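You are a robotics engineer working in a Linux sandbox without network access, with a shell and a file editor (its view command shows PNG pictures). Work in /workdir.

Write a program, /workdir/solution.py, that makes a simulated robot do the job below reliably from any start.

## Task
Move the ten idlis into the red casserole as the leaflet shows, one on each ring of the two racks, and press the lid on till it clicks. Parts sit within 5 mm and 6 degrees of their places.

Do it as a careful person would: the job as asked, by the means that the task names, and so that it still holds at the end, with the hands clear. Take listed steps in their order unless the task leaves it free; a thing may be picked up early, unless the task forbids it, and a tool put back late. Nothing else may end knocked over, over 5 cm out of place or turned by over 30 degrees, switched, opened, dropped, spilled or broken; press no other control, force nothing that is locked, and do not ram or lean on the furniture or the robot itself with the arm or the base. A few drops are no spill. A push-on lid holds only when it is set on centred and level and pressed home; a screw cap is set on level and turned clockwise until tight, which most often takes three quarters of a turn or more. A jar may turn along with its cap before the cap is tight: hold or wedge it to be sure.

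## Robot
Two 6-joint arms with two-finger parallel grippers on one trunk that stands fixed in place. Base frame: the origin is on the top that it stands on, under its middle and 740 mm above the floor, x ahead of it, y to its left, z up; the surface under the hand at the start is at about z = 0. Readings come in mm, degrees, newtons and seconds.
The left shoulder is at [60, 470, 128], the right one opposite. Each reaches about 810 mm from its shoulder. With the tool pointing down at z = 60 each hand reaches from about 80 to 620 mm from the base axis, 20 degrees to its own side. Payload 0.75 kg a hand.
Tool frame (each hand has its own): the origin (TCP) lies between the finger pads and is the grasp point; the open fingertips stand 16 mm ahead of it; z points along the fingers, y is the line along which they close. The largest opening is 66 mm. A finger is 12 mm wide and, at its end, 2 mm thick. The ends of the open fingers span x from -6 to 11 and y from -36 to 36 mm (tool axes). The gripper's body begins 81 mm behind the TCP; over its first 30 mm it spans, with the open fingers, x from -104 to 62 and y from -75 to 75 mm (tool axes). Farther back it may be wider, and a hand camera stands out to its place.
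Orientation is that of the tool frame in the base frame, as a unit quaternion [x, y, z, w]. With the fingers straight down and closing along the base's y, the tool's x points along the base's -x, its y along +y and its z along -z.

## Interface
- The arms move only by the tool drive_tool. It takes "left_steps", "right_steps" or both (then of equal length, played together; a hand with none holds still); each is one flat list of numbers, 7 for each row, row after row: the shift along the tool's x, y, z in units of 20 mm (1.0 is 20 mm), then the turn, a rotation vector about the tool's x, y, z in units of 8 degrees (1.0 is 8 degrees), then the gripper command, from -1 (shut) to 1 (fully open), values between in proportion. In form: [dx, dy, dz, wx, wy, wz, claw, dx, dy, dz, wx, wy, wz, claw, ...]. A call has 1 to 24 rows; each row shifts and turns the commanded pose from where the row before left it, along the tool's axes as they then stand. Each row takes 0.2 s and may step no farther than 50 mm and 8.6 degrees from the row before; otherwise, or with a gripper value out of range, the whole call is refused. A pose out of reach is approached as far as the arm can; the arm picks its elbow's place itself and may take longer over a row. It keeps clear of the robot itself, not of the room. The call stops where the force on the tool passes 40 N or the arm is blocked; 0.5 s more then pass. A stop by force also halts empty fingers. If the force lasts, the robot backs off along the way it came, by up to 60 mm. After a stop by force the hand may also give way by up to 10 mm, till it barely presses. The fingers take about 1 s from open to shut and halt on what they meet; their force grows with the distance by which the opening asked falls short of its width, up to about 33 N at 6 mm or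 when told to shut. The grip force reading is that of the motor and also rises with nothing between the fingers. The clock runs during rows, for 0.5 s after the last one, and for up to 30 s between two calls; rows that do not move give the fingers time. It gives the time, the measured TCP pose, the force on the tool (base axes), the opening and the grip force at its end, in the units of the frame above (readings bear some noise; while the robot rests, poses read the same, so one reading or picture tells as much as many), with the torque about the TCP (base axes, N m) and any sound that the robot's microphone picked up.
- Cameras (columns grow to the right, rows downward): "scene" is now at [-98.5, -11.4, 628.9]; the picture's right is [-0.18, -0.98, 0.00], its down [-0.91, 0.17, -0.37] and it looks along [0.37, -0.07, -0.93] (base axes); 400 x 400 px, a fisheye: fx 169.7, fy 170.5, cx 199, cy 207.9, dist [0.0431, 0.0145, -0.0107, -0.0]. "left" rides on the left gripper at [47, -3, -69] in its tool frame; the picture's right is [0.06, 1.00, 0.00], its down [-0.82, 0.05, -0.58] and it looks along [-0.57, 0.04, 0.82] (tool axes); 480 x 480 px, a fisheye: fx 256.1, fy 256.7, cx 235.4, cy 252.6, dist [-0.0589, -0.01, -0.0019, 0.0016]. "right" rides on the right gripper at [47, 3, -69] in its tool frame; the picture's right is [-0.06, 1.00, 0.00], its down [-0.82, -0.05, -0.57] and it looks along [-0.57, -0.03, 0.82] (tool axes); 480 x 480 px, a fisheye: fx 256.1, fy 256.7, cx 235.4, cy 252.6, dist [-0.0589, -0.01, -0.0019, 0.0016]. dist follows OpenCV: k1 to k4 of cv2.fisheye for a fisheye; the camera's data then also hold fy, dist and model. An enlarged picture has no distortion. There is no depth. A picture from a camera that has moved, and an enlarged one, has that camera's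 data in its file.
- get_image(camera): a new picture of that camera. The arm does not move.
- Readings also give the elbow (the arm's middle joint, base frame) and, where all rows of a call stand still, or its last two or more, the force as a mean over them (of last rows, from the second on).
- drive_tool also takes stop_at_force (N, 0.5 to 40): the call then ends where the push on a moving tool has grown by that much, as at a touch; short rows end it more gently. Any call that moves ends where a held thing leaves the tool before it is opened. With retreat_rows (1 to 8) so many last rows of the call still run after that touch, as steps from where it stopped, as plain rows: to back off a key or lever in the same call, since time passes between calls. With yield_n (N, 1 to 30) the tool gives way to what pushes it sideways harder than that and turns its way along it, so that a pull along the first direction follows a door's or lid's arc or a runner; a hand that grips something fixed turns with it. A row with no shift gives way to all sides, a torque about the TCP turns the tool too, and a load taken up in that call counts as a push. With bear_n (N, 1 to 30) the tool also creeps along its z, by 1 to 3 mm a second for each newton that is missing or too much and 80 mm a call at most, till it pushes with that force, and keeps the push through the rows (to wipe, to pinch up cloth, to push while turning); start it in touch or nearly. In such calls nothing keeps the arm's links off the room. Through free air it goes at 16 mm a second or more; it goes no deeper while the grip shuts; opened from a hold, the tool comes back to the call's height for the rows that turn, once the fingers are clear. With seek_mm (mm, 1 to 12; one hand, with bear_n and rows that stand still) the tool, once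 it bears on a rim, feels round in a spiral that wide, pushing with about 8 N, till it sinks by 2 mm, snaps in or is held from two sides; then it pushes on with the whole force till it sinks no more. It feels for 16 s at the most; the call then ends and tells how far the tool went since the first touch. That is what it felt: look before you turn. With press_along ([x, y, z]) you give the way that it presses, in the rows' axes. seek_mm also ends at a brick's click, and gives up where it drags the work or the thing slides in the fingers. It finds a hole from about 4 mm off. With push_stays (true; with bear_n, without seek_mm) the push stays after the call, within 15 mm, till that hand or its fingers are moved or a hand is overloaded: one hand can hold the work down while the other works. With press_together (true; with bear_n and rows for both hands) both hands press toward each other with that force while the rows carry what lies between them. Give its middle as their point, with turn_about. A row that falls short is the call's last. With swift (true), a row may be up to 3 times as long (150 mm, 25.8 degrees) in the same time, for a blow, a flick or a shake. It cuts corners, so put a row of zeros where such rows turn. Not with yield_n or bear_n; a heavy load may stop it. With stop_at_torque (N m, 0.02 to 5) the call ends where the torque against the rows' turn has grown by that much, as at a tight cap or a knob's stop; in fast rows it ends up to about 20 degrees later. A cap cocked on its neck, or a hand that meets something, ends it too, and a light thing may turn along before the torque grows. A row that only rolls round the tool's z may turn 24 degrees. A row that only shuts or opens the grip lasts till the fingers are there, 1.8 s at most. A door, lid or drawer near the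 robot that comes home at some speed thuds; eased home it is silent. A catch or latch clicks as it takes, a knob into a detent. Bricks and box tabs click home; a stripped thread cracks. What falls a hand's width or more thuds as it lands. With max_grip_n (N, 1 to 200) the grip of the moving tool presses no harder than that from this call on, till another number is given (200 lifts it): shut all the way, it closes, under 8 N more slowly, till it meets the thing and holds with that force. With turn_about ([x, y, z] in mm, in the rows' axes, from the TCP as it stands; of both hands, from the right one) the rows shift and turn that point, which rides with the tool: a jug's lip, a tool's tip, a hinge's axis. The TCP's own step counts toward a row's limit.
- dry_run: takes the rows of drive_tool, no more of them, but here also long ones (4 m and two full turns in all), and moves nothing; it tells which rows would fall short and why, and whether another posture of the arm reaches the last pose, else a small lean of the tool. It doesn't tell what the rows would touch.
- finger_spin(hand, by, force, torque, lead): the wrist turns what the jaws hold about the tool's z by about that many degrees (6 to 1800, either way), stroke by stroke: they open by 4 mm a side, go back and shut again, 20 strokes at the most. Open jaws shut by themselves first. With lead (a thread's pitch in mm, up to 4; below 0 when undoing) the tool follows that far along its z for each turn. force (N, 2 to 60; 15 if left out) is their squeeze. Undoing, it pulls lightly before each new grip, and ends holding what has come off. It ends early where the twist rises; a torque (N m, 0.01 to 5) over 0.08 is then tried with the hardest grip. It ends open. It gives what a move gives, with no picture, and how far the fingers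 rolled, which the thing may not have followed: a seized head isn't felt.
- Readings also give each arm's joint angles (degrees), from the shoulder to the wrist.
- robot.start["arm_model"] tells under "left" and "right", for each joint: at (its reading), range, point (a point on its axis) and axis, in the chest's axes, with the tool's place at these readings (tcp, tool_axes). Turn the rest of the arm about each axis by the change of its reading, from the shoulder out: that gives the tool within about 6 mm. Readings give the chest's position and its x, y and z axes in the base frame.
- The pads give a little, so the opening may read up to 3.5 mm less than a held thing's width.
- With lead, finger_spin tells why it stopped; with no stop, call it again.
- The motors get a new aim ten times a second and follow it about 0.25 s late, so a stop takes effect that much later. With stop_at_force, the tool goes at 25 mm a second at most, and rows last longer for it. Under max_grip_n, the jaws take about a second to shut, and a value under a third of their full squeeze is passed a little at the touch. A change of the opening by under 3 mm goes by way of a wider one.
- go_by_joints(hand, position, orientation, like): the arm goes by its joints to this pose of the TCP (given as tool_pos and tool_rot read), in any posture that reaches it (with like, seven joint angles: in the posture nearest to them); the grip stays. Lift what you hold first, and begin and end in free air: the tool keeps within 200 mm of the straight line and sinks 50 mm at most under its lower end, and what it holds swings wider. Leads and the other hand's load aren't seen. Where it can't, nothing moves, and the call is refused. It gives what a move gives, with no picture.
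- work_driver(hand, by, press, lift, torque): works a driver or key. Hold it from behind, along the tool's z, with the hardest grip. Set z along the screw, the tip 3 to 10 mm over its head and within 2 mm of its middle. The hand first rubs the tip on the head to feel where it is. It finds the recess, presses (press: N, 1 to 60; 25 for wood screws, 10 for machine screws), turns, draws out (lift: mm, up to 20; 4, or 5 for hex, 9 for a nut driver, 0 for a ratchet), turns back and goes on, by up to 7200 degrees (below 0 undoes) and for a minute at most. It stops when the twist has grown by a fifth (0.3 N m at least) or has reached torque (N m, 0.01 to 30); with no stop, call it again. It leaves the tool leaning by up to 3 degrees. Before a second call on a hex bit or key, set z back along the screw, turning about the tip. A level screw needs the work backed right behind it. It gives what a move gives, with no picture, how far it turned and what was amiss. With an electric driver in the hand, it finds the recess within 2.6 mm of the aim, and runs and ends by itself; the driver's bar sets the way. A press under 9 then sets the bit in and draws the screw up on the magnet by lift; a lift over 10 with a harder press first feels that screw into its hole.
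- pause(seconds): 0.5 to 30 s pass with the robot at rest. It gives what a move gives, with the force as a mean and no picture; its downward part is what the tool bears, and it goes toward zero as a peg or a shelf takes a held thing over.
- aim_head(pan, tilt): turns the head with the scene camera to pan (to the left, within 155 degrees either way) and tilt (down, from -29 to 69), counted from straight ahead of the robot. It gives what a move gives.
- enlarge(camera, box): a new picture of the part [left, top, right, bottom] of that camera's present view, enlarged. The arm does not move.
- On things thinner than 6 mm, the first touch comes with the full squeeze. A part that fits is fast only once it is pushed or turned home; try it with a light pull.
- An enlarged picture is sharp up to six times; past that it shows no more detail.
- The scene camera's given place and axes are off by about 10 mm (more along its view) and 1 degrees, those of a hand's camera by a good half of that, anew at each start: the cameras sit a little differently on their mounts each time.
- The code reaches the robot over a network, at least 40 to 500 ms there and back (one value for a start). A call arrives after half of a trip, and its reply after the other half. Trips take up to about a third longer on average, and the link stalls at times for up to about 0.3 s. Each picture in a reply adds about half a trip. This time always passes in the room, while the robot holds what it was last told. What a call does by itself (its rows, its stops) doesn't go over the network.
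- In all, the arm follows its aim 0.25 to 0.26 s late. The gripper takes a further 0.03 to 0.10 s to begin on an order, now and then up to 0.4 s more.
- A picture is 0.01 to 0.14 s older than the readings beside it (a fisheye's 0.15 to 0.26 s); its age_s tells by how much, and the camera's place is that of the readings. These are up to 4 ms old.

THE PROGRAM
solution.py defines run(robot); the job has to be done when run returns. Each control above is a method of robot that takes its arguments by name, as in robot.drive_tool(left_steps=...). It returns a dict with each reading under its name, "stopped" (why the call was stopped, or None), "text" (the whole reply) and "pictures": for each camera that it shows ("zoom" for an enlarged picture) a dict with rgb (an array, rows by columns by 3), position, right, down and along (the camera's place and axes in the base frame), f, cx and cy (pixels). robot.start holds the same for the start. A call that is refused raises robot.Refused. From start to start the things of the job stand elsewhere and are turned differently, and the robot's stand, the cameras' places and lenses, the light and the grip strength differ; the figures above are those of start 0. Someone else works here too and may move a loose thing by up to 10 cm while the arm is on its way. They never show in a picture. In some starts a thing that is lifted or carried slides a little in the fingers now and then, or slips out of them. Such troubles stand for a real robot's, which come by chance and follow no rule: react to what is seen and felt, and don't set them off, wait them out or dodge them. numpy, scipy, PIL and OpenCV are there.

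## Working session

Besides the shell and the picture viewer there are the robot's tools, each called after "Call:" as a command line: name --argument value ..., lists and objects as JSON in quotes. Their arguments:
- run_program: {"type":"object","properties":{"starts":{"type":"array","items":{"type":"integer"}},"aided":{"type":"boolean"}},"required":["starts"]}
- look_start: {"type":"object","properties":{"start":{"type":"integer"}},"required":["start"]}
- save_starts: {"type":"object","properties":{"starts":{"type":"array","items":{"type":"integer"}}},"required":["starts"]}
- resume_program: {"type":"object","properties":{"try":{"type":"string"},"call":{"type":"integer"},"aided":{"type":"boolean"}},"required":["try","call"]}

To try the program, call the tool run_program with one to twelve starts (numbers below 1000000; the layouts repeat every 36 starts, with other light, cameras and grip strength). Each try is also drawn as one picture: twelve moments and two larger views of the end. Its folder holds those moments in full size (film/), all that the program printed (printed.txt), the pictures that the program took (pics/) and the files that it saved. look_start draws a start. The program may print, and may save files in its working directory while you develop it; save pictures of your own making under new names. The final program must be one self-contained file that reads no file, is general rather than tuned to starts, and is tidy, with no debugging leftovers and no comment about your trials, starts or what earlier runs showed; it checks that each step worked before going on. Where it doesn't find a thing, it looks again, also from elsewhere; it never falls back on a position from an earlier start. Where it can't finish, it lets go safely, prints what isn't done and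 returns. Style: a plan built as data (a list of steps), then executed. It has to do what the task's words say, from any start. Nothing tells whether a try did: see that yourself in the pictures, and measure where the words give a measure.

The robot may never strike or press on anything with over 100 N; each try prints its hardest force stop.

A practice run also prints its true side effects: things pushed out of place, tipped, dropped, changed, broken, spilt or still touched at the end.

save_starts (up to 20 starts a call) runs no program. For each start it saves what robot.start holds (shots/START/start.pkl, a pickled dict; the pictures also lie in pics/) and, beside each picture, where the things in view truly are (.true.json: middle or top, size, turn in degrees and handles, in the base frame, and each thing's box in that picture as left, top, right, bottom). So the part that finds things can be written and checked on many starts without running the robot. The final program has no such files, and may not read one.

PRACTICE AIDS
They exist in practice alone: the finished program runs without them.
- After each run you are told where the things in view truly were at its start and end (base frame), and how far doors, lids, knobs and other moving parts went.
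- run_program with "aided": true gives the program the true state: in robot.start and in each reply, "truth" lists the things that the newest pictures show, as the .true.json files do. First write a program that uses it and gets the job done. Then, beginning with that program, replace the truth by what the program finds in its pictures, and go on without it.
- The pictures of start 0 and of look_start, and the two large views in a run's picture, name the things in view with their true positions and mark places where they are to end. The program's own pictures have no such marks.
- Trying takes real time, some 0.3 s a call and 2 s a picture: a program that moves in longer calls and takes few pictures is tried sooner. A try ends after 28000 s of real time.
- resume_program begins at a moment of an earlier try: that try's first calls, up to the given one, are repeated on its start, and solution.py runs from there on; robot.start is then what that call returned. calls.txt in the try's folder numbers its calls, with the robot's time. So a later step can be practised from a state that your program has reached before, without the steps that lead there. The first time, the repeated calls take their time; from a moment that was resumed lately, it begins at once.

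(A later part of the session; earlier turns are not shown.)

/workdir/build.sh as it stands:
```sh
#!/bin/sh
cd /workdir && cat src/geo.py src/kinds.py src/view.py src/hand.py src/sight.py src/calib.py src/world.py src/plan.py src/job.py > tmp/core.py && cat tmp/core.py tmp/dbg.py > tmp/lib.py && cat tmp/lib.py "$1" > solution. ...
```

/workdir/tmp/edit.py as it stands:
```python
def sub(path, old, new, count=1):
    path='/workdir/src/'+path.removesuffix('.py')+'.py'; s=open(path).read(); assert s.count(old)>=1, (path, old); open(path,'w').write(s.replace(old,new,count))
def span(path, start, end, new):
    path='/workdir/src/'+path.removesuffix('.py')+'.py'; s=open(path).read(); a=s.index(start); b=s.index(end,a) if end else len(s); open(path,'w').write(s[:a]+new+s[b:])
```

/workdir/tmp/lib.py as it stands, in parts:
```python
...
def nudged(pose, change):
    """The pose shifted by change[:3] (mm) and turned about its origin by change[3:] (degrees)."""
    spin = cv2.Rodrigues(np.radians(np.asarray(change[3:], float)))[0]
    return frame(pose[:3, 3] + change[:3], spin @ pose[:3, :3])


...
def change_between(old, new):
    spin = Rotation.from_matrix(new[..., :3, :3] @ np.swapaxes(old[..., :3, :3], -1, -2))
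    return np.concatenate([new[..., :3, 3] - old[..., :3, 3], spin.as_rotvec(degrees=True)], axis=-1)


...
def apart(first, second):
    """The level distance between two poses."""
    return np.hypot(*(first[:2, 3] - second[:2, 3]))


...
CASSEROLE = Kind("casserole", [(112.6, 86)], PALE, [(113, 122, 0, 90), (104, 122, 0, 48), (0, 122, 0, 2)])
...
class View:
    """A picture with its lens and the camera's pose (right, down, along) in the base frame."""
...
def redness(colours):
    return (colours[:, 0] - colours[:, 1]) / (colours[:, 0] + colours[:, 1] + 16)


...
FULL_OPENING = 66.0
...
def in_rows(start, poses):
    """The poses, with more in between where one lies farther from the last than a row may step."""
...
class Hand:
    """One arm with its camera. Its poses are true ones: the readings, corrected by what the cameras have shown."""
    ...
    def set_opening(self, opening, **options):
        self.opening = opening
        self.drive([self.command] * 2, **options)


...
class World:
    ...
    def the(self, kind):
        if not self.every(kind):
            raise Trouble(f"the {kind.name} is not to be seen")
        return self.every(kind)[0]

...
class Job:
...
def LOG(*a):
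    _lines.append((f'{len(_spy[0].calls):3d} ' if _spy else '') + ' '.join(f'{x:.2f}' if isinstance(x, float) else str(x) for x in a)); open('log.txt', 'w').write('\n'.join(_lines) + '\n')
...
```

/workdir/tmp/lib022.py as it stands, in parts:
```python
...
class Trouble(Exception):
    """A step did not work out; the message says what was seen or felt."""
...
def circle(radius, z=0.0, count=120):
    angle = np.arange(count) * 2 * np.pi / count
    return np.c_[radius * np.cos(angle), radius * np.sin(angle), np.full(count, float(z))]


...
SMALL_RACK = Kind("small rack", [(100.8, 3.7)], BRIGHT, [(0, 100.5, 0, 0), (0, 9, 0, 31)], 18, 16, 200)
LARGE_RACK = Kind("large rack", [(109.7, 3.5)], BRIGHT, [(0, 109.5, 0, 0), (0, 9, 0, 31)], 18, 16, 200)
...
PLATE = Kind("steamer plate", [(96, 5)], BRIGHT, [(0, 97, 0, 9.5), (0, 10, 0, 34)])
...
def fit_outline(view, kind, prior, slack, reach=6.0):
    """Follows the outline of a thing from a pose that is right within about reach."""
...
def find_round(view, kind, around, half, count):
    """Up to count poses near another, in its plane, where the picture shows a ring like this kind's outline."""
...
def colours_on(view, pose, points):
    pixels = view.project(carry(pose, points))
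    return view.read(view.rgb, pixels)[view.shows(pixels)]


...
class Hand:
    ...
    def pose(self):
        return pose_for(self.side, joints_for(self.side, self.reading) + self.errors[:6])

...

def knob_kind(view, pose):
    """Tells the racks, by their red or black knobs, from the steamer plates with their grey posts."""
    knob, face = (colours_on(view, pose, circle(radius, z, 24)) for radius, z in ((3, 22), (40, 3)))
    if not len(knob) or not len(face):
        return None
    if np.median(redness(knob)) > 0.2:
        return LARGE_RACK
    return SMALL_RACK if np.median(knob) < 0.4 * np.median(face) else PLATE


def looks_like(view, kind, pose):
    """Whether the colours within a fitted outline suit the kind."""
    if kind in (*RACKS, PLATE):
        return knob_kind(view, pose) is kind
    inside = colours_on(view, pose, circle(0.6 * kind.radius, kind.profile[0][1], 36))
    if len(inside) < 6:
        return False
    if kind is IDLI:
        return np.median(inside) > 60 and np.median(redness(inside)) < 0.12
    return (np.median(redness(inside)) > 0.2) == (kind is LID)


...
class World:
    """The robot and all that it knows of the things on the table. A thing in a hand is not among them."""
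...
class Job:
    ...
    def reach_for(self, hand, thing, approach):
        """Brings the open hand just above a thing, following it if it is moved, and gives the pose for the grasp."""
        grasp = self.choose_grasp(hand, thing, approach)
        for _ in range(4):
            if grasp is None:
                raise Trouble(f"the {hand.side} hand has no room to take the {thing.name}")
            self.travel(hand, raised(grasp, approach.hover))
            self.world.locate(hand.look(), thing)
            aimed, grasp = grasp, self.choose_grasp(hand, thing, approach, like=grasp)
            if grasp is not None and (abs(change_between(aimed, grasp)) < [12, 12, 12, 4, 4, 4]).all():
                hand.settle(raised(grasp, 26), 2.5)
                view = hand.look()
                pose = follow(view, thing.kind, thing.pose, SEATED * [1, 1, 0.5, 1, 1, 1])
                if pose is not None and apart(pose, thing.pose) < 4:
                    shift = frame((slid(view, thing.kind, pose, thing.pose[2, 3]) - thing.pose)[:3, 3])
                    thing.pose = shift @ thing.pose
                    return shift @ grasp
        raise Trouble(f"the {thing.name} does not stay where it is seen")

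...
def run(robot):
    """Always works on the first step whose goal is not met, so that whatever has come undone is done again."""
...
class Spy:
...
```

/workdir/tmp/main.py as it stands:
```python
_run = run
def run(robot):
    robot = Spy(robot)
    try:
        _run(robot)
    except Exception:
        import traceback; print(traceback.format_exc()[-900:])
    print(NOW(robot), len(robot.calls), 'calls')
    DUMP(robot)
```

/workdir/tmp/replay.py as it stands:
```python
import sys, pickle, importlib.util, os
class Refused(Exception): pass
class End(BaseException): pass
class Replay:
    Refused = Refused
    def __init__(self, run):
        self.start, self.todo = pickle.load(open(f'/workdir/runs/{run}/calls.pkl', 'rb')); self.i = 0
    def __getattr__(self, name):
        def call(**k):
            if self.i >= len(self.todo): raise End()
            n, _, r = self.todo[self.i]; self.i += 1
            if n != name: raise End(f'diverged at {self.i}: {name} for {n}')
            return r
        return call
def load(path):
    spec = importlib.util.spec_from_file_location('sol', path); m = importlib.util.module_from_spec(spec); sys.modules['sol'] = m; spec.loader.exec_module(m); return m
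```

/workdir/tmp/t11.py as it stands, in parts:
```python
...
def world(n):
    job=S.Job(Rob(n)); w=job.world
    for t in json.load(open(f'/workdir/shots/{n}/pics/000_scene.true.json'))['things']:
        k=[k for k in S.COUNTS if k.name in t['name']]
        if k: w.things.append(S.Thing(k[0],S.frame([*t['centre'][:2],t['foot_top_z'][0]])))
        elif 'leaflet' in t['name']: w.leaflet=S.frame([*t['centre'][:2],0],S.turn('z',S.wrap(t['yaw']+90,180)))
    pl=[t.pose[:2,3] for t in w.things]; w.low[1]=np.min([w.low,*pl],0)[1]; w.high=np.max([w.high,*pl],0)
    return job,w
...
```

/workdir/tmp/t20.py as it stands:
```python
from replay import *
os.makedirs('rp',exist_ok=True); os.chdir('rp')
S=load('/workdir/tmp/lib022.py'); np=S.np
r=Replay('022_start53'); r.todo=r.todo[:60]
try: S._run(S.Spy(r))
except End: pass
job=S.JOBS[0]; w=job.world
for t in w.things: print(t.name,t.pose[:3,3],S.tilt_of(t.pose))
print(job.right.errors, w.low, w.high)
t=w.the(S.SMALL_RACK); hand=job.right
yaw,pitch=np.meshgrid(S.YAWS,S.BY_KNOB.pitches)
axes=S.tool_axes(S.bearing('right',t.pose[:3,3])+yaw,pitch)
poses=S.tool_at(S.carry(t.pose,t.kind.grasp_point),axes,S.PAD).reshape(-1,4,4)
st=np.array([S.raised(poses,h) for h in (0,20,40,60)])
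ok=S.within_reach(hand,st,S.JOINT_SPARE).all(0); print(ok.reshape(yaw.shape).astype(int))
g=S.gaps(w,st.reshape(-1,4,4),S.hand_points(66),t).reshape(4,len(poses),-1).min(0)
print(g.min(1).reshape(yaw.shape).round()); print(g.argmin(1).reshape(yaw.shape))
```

```bash
cd /workdir/tmp && sed -i 's/S._run(/S.run(/' t20.py && python t20.py
```

```text
While trying to set the small rack on the casserole's floor: the right hand has no room to take the small rack
While trying to set the small rack on the casserole's floor: the right hand has no room to take the small rack
casserole [351.3 -59.3   0.1] 0.41059589343364
lid [ 421.2 -616.2    0. ] 0.0
small rack [524.  325.1   0. ] 0.0
large rack [ 422.5 -318.     0. ] 0.0
steamer plate [326.9 198.3   0. ] 0.0
steamer plate [522.  323.3   0. ] 0.0
idli [476.3 144.3   0. ] 0.0
idli [411.9 481.8   0. ] 0.0
idli [191.2  52.3   0. ] 0.0
idli [303.7 389.    0. ] 0.0
idli [206.9 313.    0. ] 0.0
idli [ 92.7 103.4   0. ] 0.0
idli [710.7 428.5   0. ] 0.0
idli [ 144.6 -134.3    0. ] 0.0
idli [726.1 222.8   0. ] 0.0
idli [535.4 264.    5. ] 0.0
[ 0.   0.1  0.4 -4.   1.6 -1.7  0.4  0.3 -0.1] [ 130.  -616.6] [736.4 520. ]
[[0 0 0 0 0 0 0 0 0 0 0 0 0 0 0 0 0 0 0 0 0 0 0 0 0 0 0 0 0 0 0 0 0 0 0]
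 [0 0 0 0 0 0 0 0 0 0 0 0 0 0 0 0 0 0 0 0 0 0 0 0 0 0 0 0 0 0 0 0 0 0 0]
 [0 0 0 0 0 0 0 0 0 0 0 0 0 0 0 0 0 0 0 0 0 0 0 0 0 0 0 0 0 0 0 0 0 0 0]
 [0 0 0 0 0 0 0 0 0 0 0 0 0 0 0 0 0 0 0 0 0 0 0 0 0 0 0 0 0 0 0 0 0 0 0]
 [0 0 0 0 0 0 0 0 0 0 0 0 0 0 0 0 0 0 0 0 0 0 0 0 0 0 0 0 0 0 0 0 0 0 0]]
[[-0. -0. -0. -0. -0. -0. -0. -0. -0. -0. -3. -3. -3. -4. -3. -1. -0. -0. -0. -0. -0. -0. -0. -0. -0. -0. -0. -1. -3. -4. -3. -3. -3. -0. -0.]
 [ 0.  0.  0.  0.  0.  0.  0.  0.  0.  0. -3. -4. -3. -4. -3. -0.  0.  0.  0.  0.  0.  0.  0.  0.  0.  0.  0. -0. -3. -4. -3. -4. -3.  0.  0.]
 [-1. -1. -1. -1. -1. -1. -1. -1. -1. -1. -2. -2. -3. -4. -3. -3. -1. -1. -1. -1. -1. -1. -1. -1. -1. -1. -1. -3. -3. -4. -3. -2. -2. -1. -1.]
 [-1. -1. -1. -1. -1. -1. -1. -1. -1. -1. -1. -2. -3. -4. -4. -4. -1. -1. -1. -1. -1. -1. -1. -1. -1. -1. -1. -3. -4. -4. -3. -2. -1. -1. -1.]
 [-1. -1. -1. -1. -1. -1. -1. -1. -1. -1. -1. -2. -3. -5. -5. -4. -2. -1. -1. -1. -1. -1. -1. -1. -1. -1. -1. -3. -5. -5. -3. -2. -1. -1. -1.]]
[[ 5  5  5  5  5  5  5  5  5  5 17 17 17 17 17 17  5  5  5  5  5  5  5  5  5  5  5 17 17 17 17 17 17  5  5]
 [ 5  5  5  5  5  5  5  5  5  5 17 17 17 17 17 17  5  5  5  5  5  5  5  5  5  5  5 17 17 17 17 17 17 17  5]
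 [ 5  5  5  5  5  5  5  5  5  5 17 17 17 17 18 17  5  5  5  5  5  5  5  5  5  5  5 17 18 17 17 17 17  5  5]
 [ 5  5  5  5  5  5  5  5  5  5 17 17 17 17 17 17  5  5  5  5  5  5  5  5  5  5  5 17 17 17 17 17 17  5  5]
 [ 5  5  5  5  5  5  5  5  5  5  5 17 17 17 17 17 18  5  5  5  5  5  5  5  5  5 17 17 17 17 17 17 17  5  5]]
```

```bash
cd /workdir/tmp && cat > t21.py <<'E'
from replay import *
os.makedirs('rp',exist_ok=True); os.chdir('rp')
S=load('/workdir/tmp/lib022.py'); np=S.np; import cv2
views=[]
sv=S.World.survey
def survey(self,view):
    sv(self,view); views.append(__import__('copy').copy(view))
    for kind in (S.SMALL_RACK,):
        g=S.find_round(view,kind,S.TABLE,S.TABLE_HALF,8)
        print('survey',len(r.todo[:r.i]))
        for p in g:
            f=S.fit_outline(view,kind,p,S.LEVEL if self.calibrated else S.ROUGH,reach=4+kind.radius/12)
            k=S.knob_kind(view,p); k2=S.knob_kind(view,f.pose)
            if f.matched>0.3: print('  ',p[:2,3].round(),k and k.name,f.pose[:3,3].round(),round(f.shown,2),round(f.matched,2),k2 and k2.name, np.median(S.colours_on(view,f.pose,S.circle(3,22,24))),np.median(S.colours_on(view,f.pose,S.circle(40,3,24))))
S.World.survey=survey
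r=Replay('022_start53'); r.todo=r.todo[:60]
try: S.run(S.Spy(r))
except End: pass
cv2.imwrite('../a.png',np.vstack([views[i].rgb[150:720,100:1300,::-1] for i in (2,4)]).clip(0,255).astype(np.uint8))
E
python t21.py
```

```text
survey 8
   [525. 343.] steamer plate [524. 341.   1.] 1.0 0.81 steamer plate 125.229706 148.26483
   [325. 209.] steamer plate [329. 211.  -5.] 1.0 0.85 steamer plate 129.97289 159.271
   [ 430. -313.] large rack [ 432. -304.    4.] 1.0 0.58 steamer plate 124.11781 144.69429
   [ 138. -300.] small rack [ 135. -299.    4.] 1.0 0.88 small rack 49.411285 148.86081
   [358. -54.] steamer plate [357. -54.  14.] 1.0 0.53 steamer plate 137.69757 136.02962
   [ 424. -621.] steamer plate [ 398. -608.   12.] 1.0 0.32 large rack 46.96589 59.99432
   [670. 113.] steamer plate [698. 113. -26.] 1.0 0.32 steamer plate 152.06253 137.47736
survey 38
   [525. 343.] steamer plate [524. 341.   1.] 1.0 0.79 steamer plate 127.06807 150.54982
   [325. 209.] steamer plate [329. 211.  -5.] 1.0 0.85 steamer plate 132.061 162.06439
   [ 430. -313.] large rack [ 433. -304.    4.] 1.0 0.56 steamer plate 125.700485 148.2038
   [ 138. -300.] small rack [ 136. -299.    4.] 1.0 0.88 small rack 50.298866 151.69788
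   [358. -54.] steamer plate [360. -54.  11.] 1.0 0.54 steamer plate 139.05983 138.48193
   [ 424. -621.] steamer plate [ 402. -614.   11.] 1.0 0.35 large rack 59.58773 61.442688
survey 38
   [329. 199.] steamer plate [334. 202.  -9.] 1.0 0.75 steamer plate 133.73369 160.91241
   [525. 327.] steamer plate [530. 329.  -7.] 1.0 0.82 steamer plate 126.57117 150.95146
   [ 135. -303.] steamer plate [ 136. -304.   -2.] 1.0 0.86 small rack 52.539795 149.04895
   [ 424. -320.] large rack [ 413. -321.   -1.] 1.0 0.38 large rack 114.614365 152.3563
   [355. -60.] steamer plate [361. -60.   3.] 1.0 0.47 steamer plate 139.9079 138.53506
survey 42
   [329. 199.] steamer plate [334. 202.  -9.] 1.0 0.75 steamer plate 133.41608 161.00766
   [525. 327.] steamer plate [530. 329.  -7.] 1.0 0.81 steamer plate 126.70651 151.64691
   [ 424. -320.] large rack [ 412. -321.   -0.] 1.0 0.35 large rack 115.53143 152.02336
   [ 135. -303.] steamer plate [ 136. -303.   -2.] 1.0 0.86 small rack 53.412247 148.52606
   [355. -60.] steamer plate [360. -60.   3.] 1.0 0.44 steamer plate 140.13017 139.03323
survey 47
   [ 135. -303.] steamer plate [ 136. -304.   -2.] 1.0 0.86 small rack 53.607315 149.77727
   [ 424. -320.] large rack [ 412. -321.    0.] 1.0 0.35 large rack 114.86582 152.59921
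   [329. 199.] steamer plate [334. 202.  -9.] 1.0 0.71 steamer plate 132.08029 157.2222
   [355. -60.] steamer plate [360. -60.   3.] 1.0 0.5 steamer plate 140.4171 139.1149
   [522. 327.] small rack [528. 327.  -4.] 1.0 0.69 small rack 36.716957 143.47629
While trying to set the small rack on the casserole's floor: the right hand has no room to take the small rack
survey 56
   [329. 199.] steamer plate [334. 202.  -9.] 1.0 0.75 steamer plate 133.9874 161.67401
   [525. 327.] steamer plate [530. 329.  -7.] 1.0 0.82 steamer plate 126.01313 151.46933
   [ 135. -303.] steamer plate [ 136. -304.   -2.] 1.0 0.86 small rack 53.001503 148.0734
   [ 424. -320.] large rack [ 412. -321.    0.] 1.0 0.36 large rack 114.45807 152.74292
   [355. -60.] steamer plate [361. -60.   2.] 1.0 0.46 steamer plate 140.75134 138.63254
While trying to set the small rack on the casserole's floor: the right hand has no room to take the small rack
```

View /workdir/tmp/a.png

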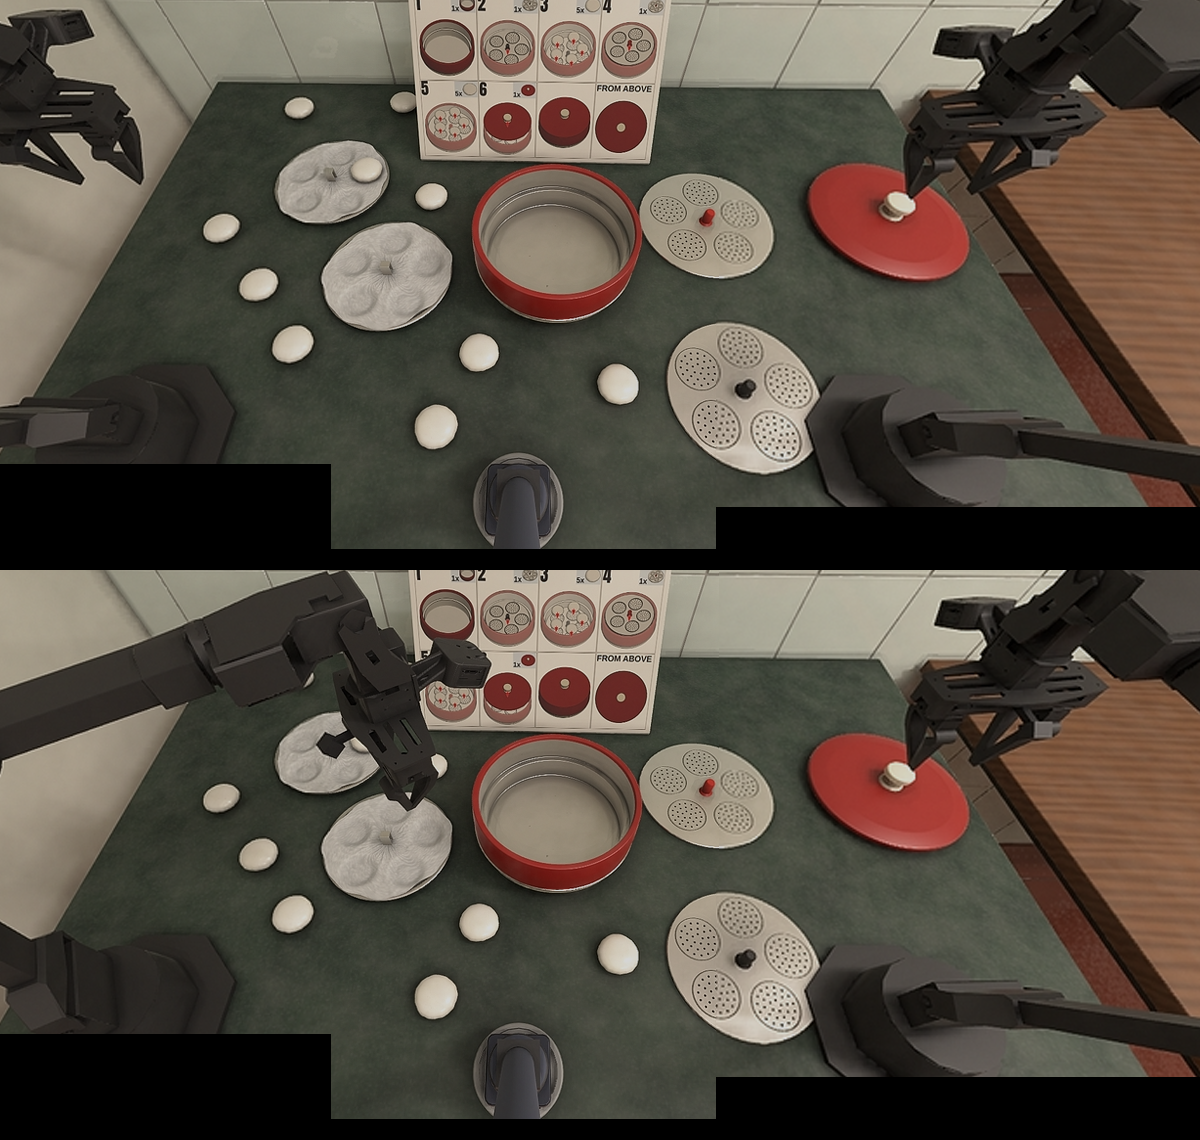

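```bash
cd /workdir/tmp && cat > t22.py <<'E'
# collect first and calibrated overviews of all recorded runs
from replay import *
import glob, copy
os.makedirs('rp',exist_ok=True); os.chdir('rp')
out=[]
for run in sys.argv[2:]:
    S=load(f'/workdir/tmp/lib{run[:3]}.py'); np=S.np
    sv=S.World.survey; views=[]
    def survey(self,view,sv=sv):
        sv(self,view); views.append((self.calibrated,view.rgb.astype(np.float16),view.clear>0,view.pose.copy(),view.focal,view.middle))
        if self.calibrated: raise End()
    S.World.survey=survey
    r=Replay(run)
    try: S.run(S.Spy(r))
    except End as e: print(run,len(views),e,flush=True)
    tr=r.start['truth']; tr=[x for v in tr.values() for x in v] if isinstance(tr,dict) else tr
    out.append((run,tr,[views[0],views[-1]]))
pickle.dump(out,open(sys.argv[1],'wb'))
E
(python t22.py ov1.pkl $(ls ../runs | grep -E '^(019|022)') > o1.txt 2>&1 &); python t22.py ov2.pkl $(ls ../runs | grep -E '^020') > o2.txt 2>&1; sleep 100; cat o1.txt o2.txt | tr '\n' ';'
```

```text
019_start0 3 ;019_start12 3 ;019_start14 3 ;019_start2 3 ;019_start20 3 ;019_start27 3 ;019_start4 3 ;019_start6 3 ;022_start49 3 ;022_start51 3 ;022_start52 3 ;022_start53 3 ;022_start54 3 ;022_start55 3 ;022_start57 3 ;020_start37 3 ;020_start39 3 ;020_start4 3 ;020_start41 3 ;020_start43 3 ;020_start44 3 ;020_start45 3 ;020_start46 3 ;020_start47 3 ;020_start49 3 ;020_start59 3 ;020_start67 3 ;
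```

```bash
cd /workdir/tmp && sleep 45; cat > t23.py <<'E'
from replay import *
S=load('/workdir/tmp/lib.py'); np=S.np; S.LOG=lambda *a:None
def views():
    for f in ('rp/ov1.pkl','rp/ov2.pkl'):
        for run,tr,vs in pickle.load(open(f,'rb')):
            for cal,rgb,clear,pose,focal,middle in vs:
                v=S.View.__new__(S.View); v.rgb=np.float32(rgb); v.clear=np.float32(clear); v.pose=pose; v.focal=focal; v.middle=middle; v.lens=None
                yield run,tr,cal,v
if __name__=='__main__':
    rows=[]
    KNOB=np.vstack([S.circle(r,z,12) for r in (2,6) for z in (10,18,26)])
    for run,tr,cal,v in views():
        for kind in (S.SMALL_RACK,S.LARGE_RACK,S.PLATE):
            for g in S.find_round(v,kind,S.TABLE,S.TABLE_HALF,7):
                t=min(tr,key=lambda t:np.hypot(*(np.array(t['centre'][:2])-g[:2,3]))+(1e3 if 'idli' in t['name'] else 0))
                name=t['name'] if np.hypot(*(np.array(t['centre'][:2])-g[:2,3]))<45 else 'none'
                f=S.fit_outline(v,kind,g,S.LEVEL if cal else S.ROUGH,reach=4+kind.radius/12)
                if f.matched<0.5: continue
                for what,p in (('guess',g),('fit',f.pose)):
                    k,face=S.colours_on(v,p,S.circle(3,22,24)),S.colours_on(v,p,S.circle(40,3,24))
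                    k2=S.colours_on(v,p,KNOB)
                    if not len(k) or not len(face): continue
                    rows.append((run,cal,kind.name,name,what,f.matched,np.median(S.redness(k)),np.median(k)/np.median(face),np.percentile(S.redness(k2),75),np.percentile(k2.mean(1),25)/np.median(face),np.median(S.redness(face))))
    pickle.dump(rows,open('rp/knob.pkl','wb'))
    np.set_printoptions(precision=2)
    import collections
    g=collections.defaultdict(list)
    for r in rows: g[r[3],r[2]].append(r[5:])
    for k in sorted(g):
        a=np.array(g[k]); print(k,len(a)); print('    min',a.min(0),'max',a.max(0))
E
python t23.py
```

```text
Traceback (most recent call last):
  File "/workdir/tmp/t23.py", line 12, in <module>
    for run,tr,cal,v in views():
                        ~~~~~^^
  File "/workdir/tmp/t23.py", line 5, in views
    for run,tr,vs in pickle.load(open(f,'rb')):
                                 ~~~~^^^^^^^^
FileNotFoundError: [Errno 2] No such file or directory: 'rp/ov1.pkl'
```

```bash
cd /workdir/tmp && while pgrep -f t22.py >/dev/null; do sleep 3; done; tail -3 o1.txt; python t23.py
```

```text
022_start61 3 
022_start62 3 
022_start64 3 
('large rack', 'large rack') 128
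    min [ 0.67  0.41  0.24  0.44  0.34 -0.02] max [1.   0.55 0.53 0.55 0.54 0.06]
('large rack', 'small rack') 68
    min [ 0.5   0.04  0.21  0.1   0.29 -0.02] max [1.   0.54 1.   0.55 0.87 0.06]
('large rack', 'steamer plate') 28
    min [ 0.5   0.01  0.23  0.02  0.3  -0.01] max [1.   0.53 1.02 0.52 0.93 0.03]
('muslin-lined steamer plate', 'large rack') 70
    min [ 0.5  -0.02  0.78 -0.01  0.66 -0.02] max [0.89 0.04 0.95 0.04 0.87 0.03]
('muslin-lined steamer plate', 'small rack') 222
    min [ 0.65 -0.02  0.77 -0.01  0.64 -0.02] max [0.92 0.04 1.04 0.04 0.83 0.03]
('muslin-lined steamer plate', 'steamer plate') 222
    min [ 0.57 -0.02  0.76 -0.01  0.62 -0.02] max [0.92 0.04 0.98 0.04 0.8  0.04]
('none', 'large rack') 10
    min [ 0.67 -0.01  0.76 -0.01  0.6  -0.01] max [0.83 0.03 0.89 0.04 0.75 0.02]
('none', 'small rack') 36
    min [ 0.53 -0.01  0.77 -0.01  0.61 -0.01] max [0.93 0.03 1.   0.04 0.96 0.03]
('none', 'steamer plate') 34
    min [ 0.74 -0.01  0.76 -0.01  0.62 -0.01] max [0.9  0.03 0.89 0.04 0.71 0.03]
('red casserole', 'large rack') 54
    min [ 0.5  -0.01  0.97 -0.    0.96 -0.01] max [0.75 0.04 1.03 0.04 1.   0.04]
('red casserole', 'small rack') 64
    min [ 0.5  -0.01  0.99 -0.    0.94 -0.01] max [0.79 0.04 1.04 0.04 1.02 0.04]
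('red casserole', 'steamer plate') 56
    min [ 0.51 -0.01  0.99 -0.    0.95 -0.01] max [0.71 0.04 1.03 0.04 1.01 0.04]
('red lid', 'large rack') 20
    min [0.5  0.03 1.45 0.08 0.92 0.39] max [0.93 0.1  4.26 0.15 2.07 0.5 ]
('red lid', 'small rack') 2
    min [0.53 0.03 1.88 0.1  1.71 0.5 ] max [0.53 0.11 4.3  0.12 1.99 0.5 ]
('small rack', 'large rack') 62
    min [ 0.5  -0.    0.17  0.    0.14 -0.01] max [1.   0.06 1.01 0.07 0.91 0.04]
('small rack', 'small rack') 128
    min [ 0.85 -0.01  0.16  0.    0.14 -0.01] max [1.   0.07 0.42 0.07 0.23 0.04]
('small rack', 'steamer plate') 128
    min [ 0.54 -0.01  0.17  0.    0.14 -0.01] max [1.   0.08 0.39 0.08 0.21 0.04]
```

```bash
cd /workdir/tmp && cat > e2.py <<'E'
from edit import *
span('sight','def knob_kind','def looks_like','''def knob_kind(view, pose):
    """Tells the racks, by their red or black knobs, from the steamer plates with their grey posts."""
    knob = colours_on(view, pose, np.vstack([circle(radius, z, 12) for radius in (2, 6) for z in (10, 18, 26)]))
    face = colours_on(view, pose, circle(40, 3, 24))
    if not len(knob) or not len(face):
        return None
    if np.percentile(redness(knob), 75) > 0.25:
        return LARGE_RACK
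    return SMALL_RACK if np.percentile(knob.mean(axis=1), 25) < 0.42 * np.median(face) else PLATE


''')
sub('job','''            if grasp is None:
                raise Trouble(f"the {hand.side} hand has no room to take the {thing.name}")''','''            if grasp is None:
                self.world.things.remove(thing)  # to be sought anew
                raise Trouble(f"the {hand.side} hand has no room to take the {thing.name}")''')
E
python e2.py; cd ..; grep -B14 -A6 "not to be seen at its place" runs/022_start54/log.txt | cut -c1-220; grep -c . runs/022_start*/log.txt; grep -h "follow .* rack" runs/022_*/log.txt | cut -c1-120 | awk '{print $5,$6}' | sort -k2 | head -8
```

```text
395    follow idli 0.65 0.98 [-0.1 -1.   0.7  0.5 -0.1 -0. ]
395 hold 51.90 [3.5 0.3 6.2] off [-3.8 -0.8  0.6]
398    glance 0.94 0.66
399    follow idli 0.65 0.85 [ 0.1  0.3  0.3  0.1  0.2 -0. ]
399 hold 51.90 [3.7 0.3 6.1] off [-2.   1.3  0.5]
399    ring 82 [2, 3, 4] [ 0.4 -0.7 -0.  -0.   0.3 -0. ] off [-2.1  0.9 -0.9]
400    settle right 97.83 [-0.1  1.3  0.7]
401    settle right 76.83 [-0.1  1.3 -0.5]
402    settle right 76.83 [ 0.1 -0.2 -0.9]
403    final right 70.83 [ 0.5 -0.4  0.8]
404    opened [ 0.2 -0.8 -1. ]
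406    ring 57 [3, 4] [ 0.3 -0.1 -0.1 -0.2 -0.1 -0.1] off [-1.8  0.9 -1. ]
406    found [2.]
406 tier large rack [3, 4] 1 [0.6 0.5 0.6]
406 TROUBLE the idli is not to be seen at its place on the rack
412 survey {'small rack': 1, 'idli': 10, 'large rack': 1, 'casserole': 1, 'lid': 1, 'steamer plate': 2} 2 0
414    saw casserole 0.86 1.00 [ 358.9 -157.9   -0.2] off [-3.1  1.3 -0. ]
414    ring 63 [3, 4] [-0.6  0.  -0.3  0.  -0.7  0.1] off [-2.4  1.3 -1.2]
414    found [0.9 1.8 3.6]
414 tier large rack [3, 4] 3 [0.6 0.5 0.6]
414 STEP lay idli 4 of 5 on the large rack t=871
runs/022_start49/log.txt:458
runs/022_start51/log.txt:528
runs/022_start52/log.txt:389
runs/022_start53/log.txt:61
runs/022_start54/log.txt:494
runs/022_start55/log.txt:480
runs/022_start57/log.txt:516
runs/022_start58/log.txt:418
runs/022_start60/log.txt:444
runs/022_start61/log.txt:429
runs/022_start62/log.txt:491
runs/022_start64/log.txt:516
0.61 0.98
0.52 0.99
0.52 0.99
0.52 0.99
0.54 0.99
0.55 0.99
0.57 0.99
0.59 0.99
```

```bash
cd /workdir && cat > tmp/an12.py <<'E'
import pickle,sys,glob,numpy as np
np.set_printoptions(suppress=True,precision=0,linewidth=200)
for f in sorted(glob.glob(f'runs/{sys.argv[1]}_*/calls.pkl')):
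    start,calls=pickle.load(open(f,'rb'))
    cas=[t for t in start['truth']['things'] if 'casserole' in t['name']][0]['centre'] if isinstance(start['truth'],dict) and 'things' in start['truth'] else None
    for i,(n,k,r) in enumerate(calls):
        if r.get('stopped') and 'left the tool' in r['stopped']:
            side='left' if 'left_steps' in k else 'right'
            print(f[5:17],i,side,np.array(r[side+'_tool_pos']),len(k[side+'_steps'])//7,r['stopped'][:18],cas,r.get('heard'),calls[i+1][2].get('heard'))
E
python tmp/an12.py 022; python tmp/an12.py 020; grep -h -A12 "left the tool" runs/022_start62/log.txt | grep -v "ODD" | cut -c1-150 | sed -n '12,30p'
```

```text
022_start55/ 217 right [140.  -8. 133.] 24 stopped in row 7 ( None None None
022_start57/ 198 left [129.   9.  64.] 3 stopped in row 3 ( None thud None
022_start57/ 371 left [337. 290. 132.] 19 stopped in row 7 ( None None None
022_start62/ 221 left [127.  -2.  61.] 4 stopped in row 1 ( None None None
022_start62/ 411 right [ 152. -119.  134.] 24 stopped in row 8 ( None None None
022_start64/ 233 left [133.  -1.  51.] 4 stopped in row 2 ( None None None
022_start64/ 375 right [153.   1. 131.] 20 stopped in row 8 ( None None None
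020_start44/ 72 right [ 350. -106.  133.] 15 stopped in row 15  None None None
020_start46/ 318 left [406. 324.  64.] 4 stopped in row 4 ( None None None
240    settle left 27.62 [-0.1  0.7 -0.8]
241    final left 20.62 [0.2 0.1 0.4]
--
412 TROUBLE the right arm was held up (stopped in row 8 (right hand): the held thing left the tool; the commanded pose is now the measured one)
420 survey {'small rack': 1, 'idli': 10, 'large rack': 1, 'casserole': 1, 'lid': 1, 'steamer plate': 2} 4 0
422    saw casserole 0.86 1.00 [ 349.2 -146.7   -0.8] off [-0.8  3.3 -0.2]
422    ring 120 [0, 1, 3, 4] [-0.3 -0.   0.4  0.1 -0.5 -0.1] off [-0.7  3.2 -1.1]
422    found [0.9]
422 tier large rack [0, 1, 3, 4] 1 [0.7]
422 STEP lay idli 2 of 5 on the large rack t=780
424    glance 0.79 0.94
426    saw idli 1.00 0.90 [ 155.7 -131.3   -1.7] off [-0.8  2.3 -0.4]
427    settle right 46.34 [-0.7 -0.3 -0.4]
428    follow idli 1.00 0.90 [ 0.4  0.3 -1.1  0.5 -0.5 -0. ]
429    settle right 27.34 [-0.1  1.4  0.7]
430    final right 20.34 [ 0.1 -0.2  0.2]
```

```bash
cd /workdir && cat > tmp/m6.py <<'E'
# development only: lets go of the held thing on the way, as a slip would
import random
_drive, _carry_to = Hand.drive, Job.carry_to
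INJ = dict(armed=None, count=0, rng=None)
def carry_to(self, hand, place):
    rng = INJ['rng'] = INJ['rng'] or random.Random(int(abs(self.robot.start['left_tool_pos'][0]) * 1000 + abs(self.robot.start['right_tool_pos'][1]) * 10))
    kind = hand.held.kind
    if rng.random() < CHANCE[kind.name] and INJ['count'] < MOST:
        INJ['armed'] = (self.world.the(CASSEROLE).pose, rng.uniform(*RADII[kind.name]))
    try: return _carry_to(self, hand, place)
    finally: INJ['armed'] = None
def drive(self, commands, **options):
    if INJ['armed'] and self.held:
        pot, radius = INJ['armed']
        fine = list(in_rows(self.command, commands))
        fine = [nudged(a, change_between(a, b) * t) for a, b in zip([self.command, *fine], fine) for t in (0.34, 0.67, 1)]
        near = [i for i, c in enumerate(fine) if apart(c, pot) < radius] or [len(fine) - 1]
        INJ['armed'] = None; INJ['count'] += 1
        _drive(self, fine[2:near[0]:3] + [fine[near[0]]])
        LOG('INJECT', self.held.name, (self.pose - pot)[:3, 3])
        self.set_opening(FULL_OPENING); self.set_opening(0)
        self.in_step = False
        raise Trouble('injected slip')
    return _drive(self, commands, **options)
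Hand.drive, Job.carry_to = drive, carry_to
CHANCE = {'idli': 0.35, 'small rack': 0, 'large rack': 0, 'lid': 0}; MOST = 4
RADII = {'idli': (55, 135), 'small rack': (0, 200), 'large rack': (0, 200), 'lid': (0, 200)}
E
cat tmp/main.py >> tmp/m6.py && ./build.sh tmp/m6.py && cp tmp/lib.py tmp/lib023.py
```

```text
(no output)
```

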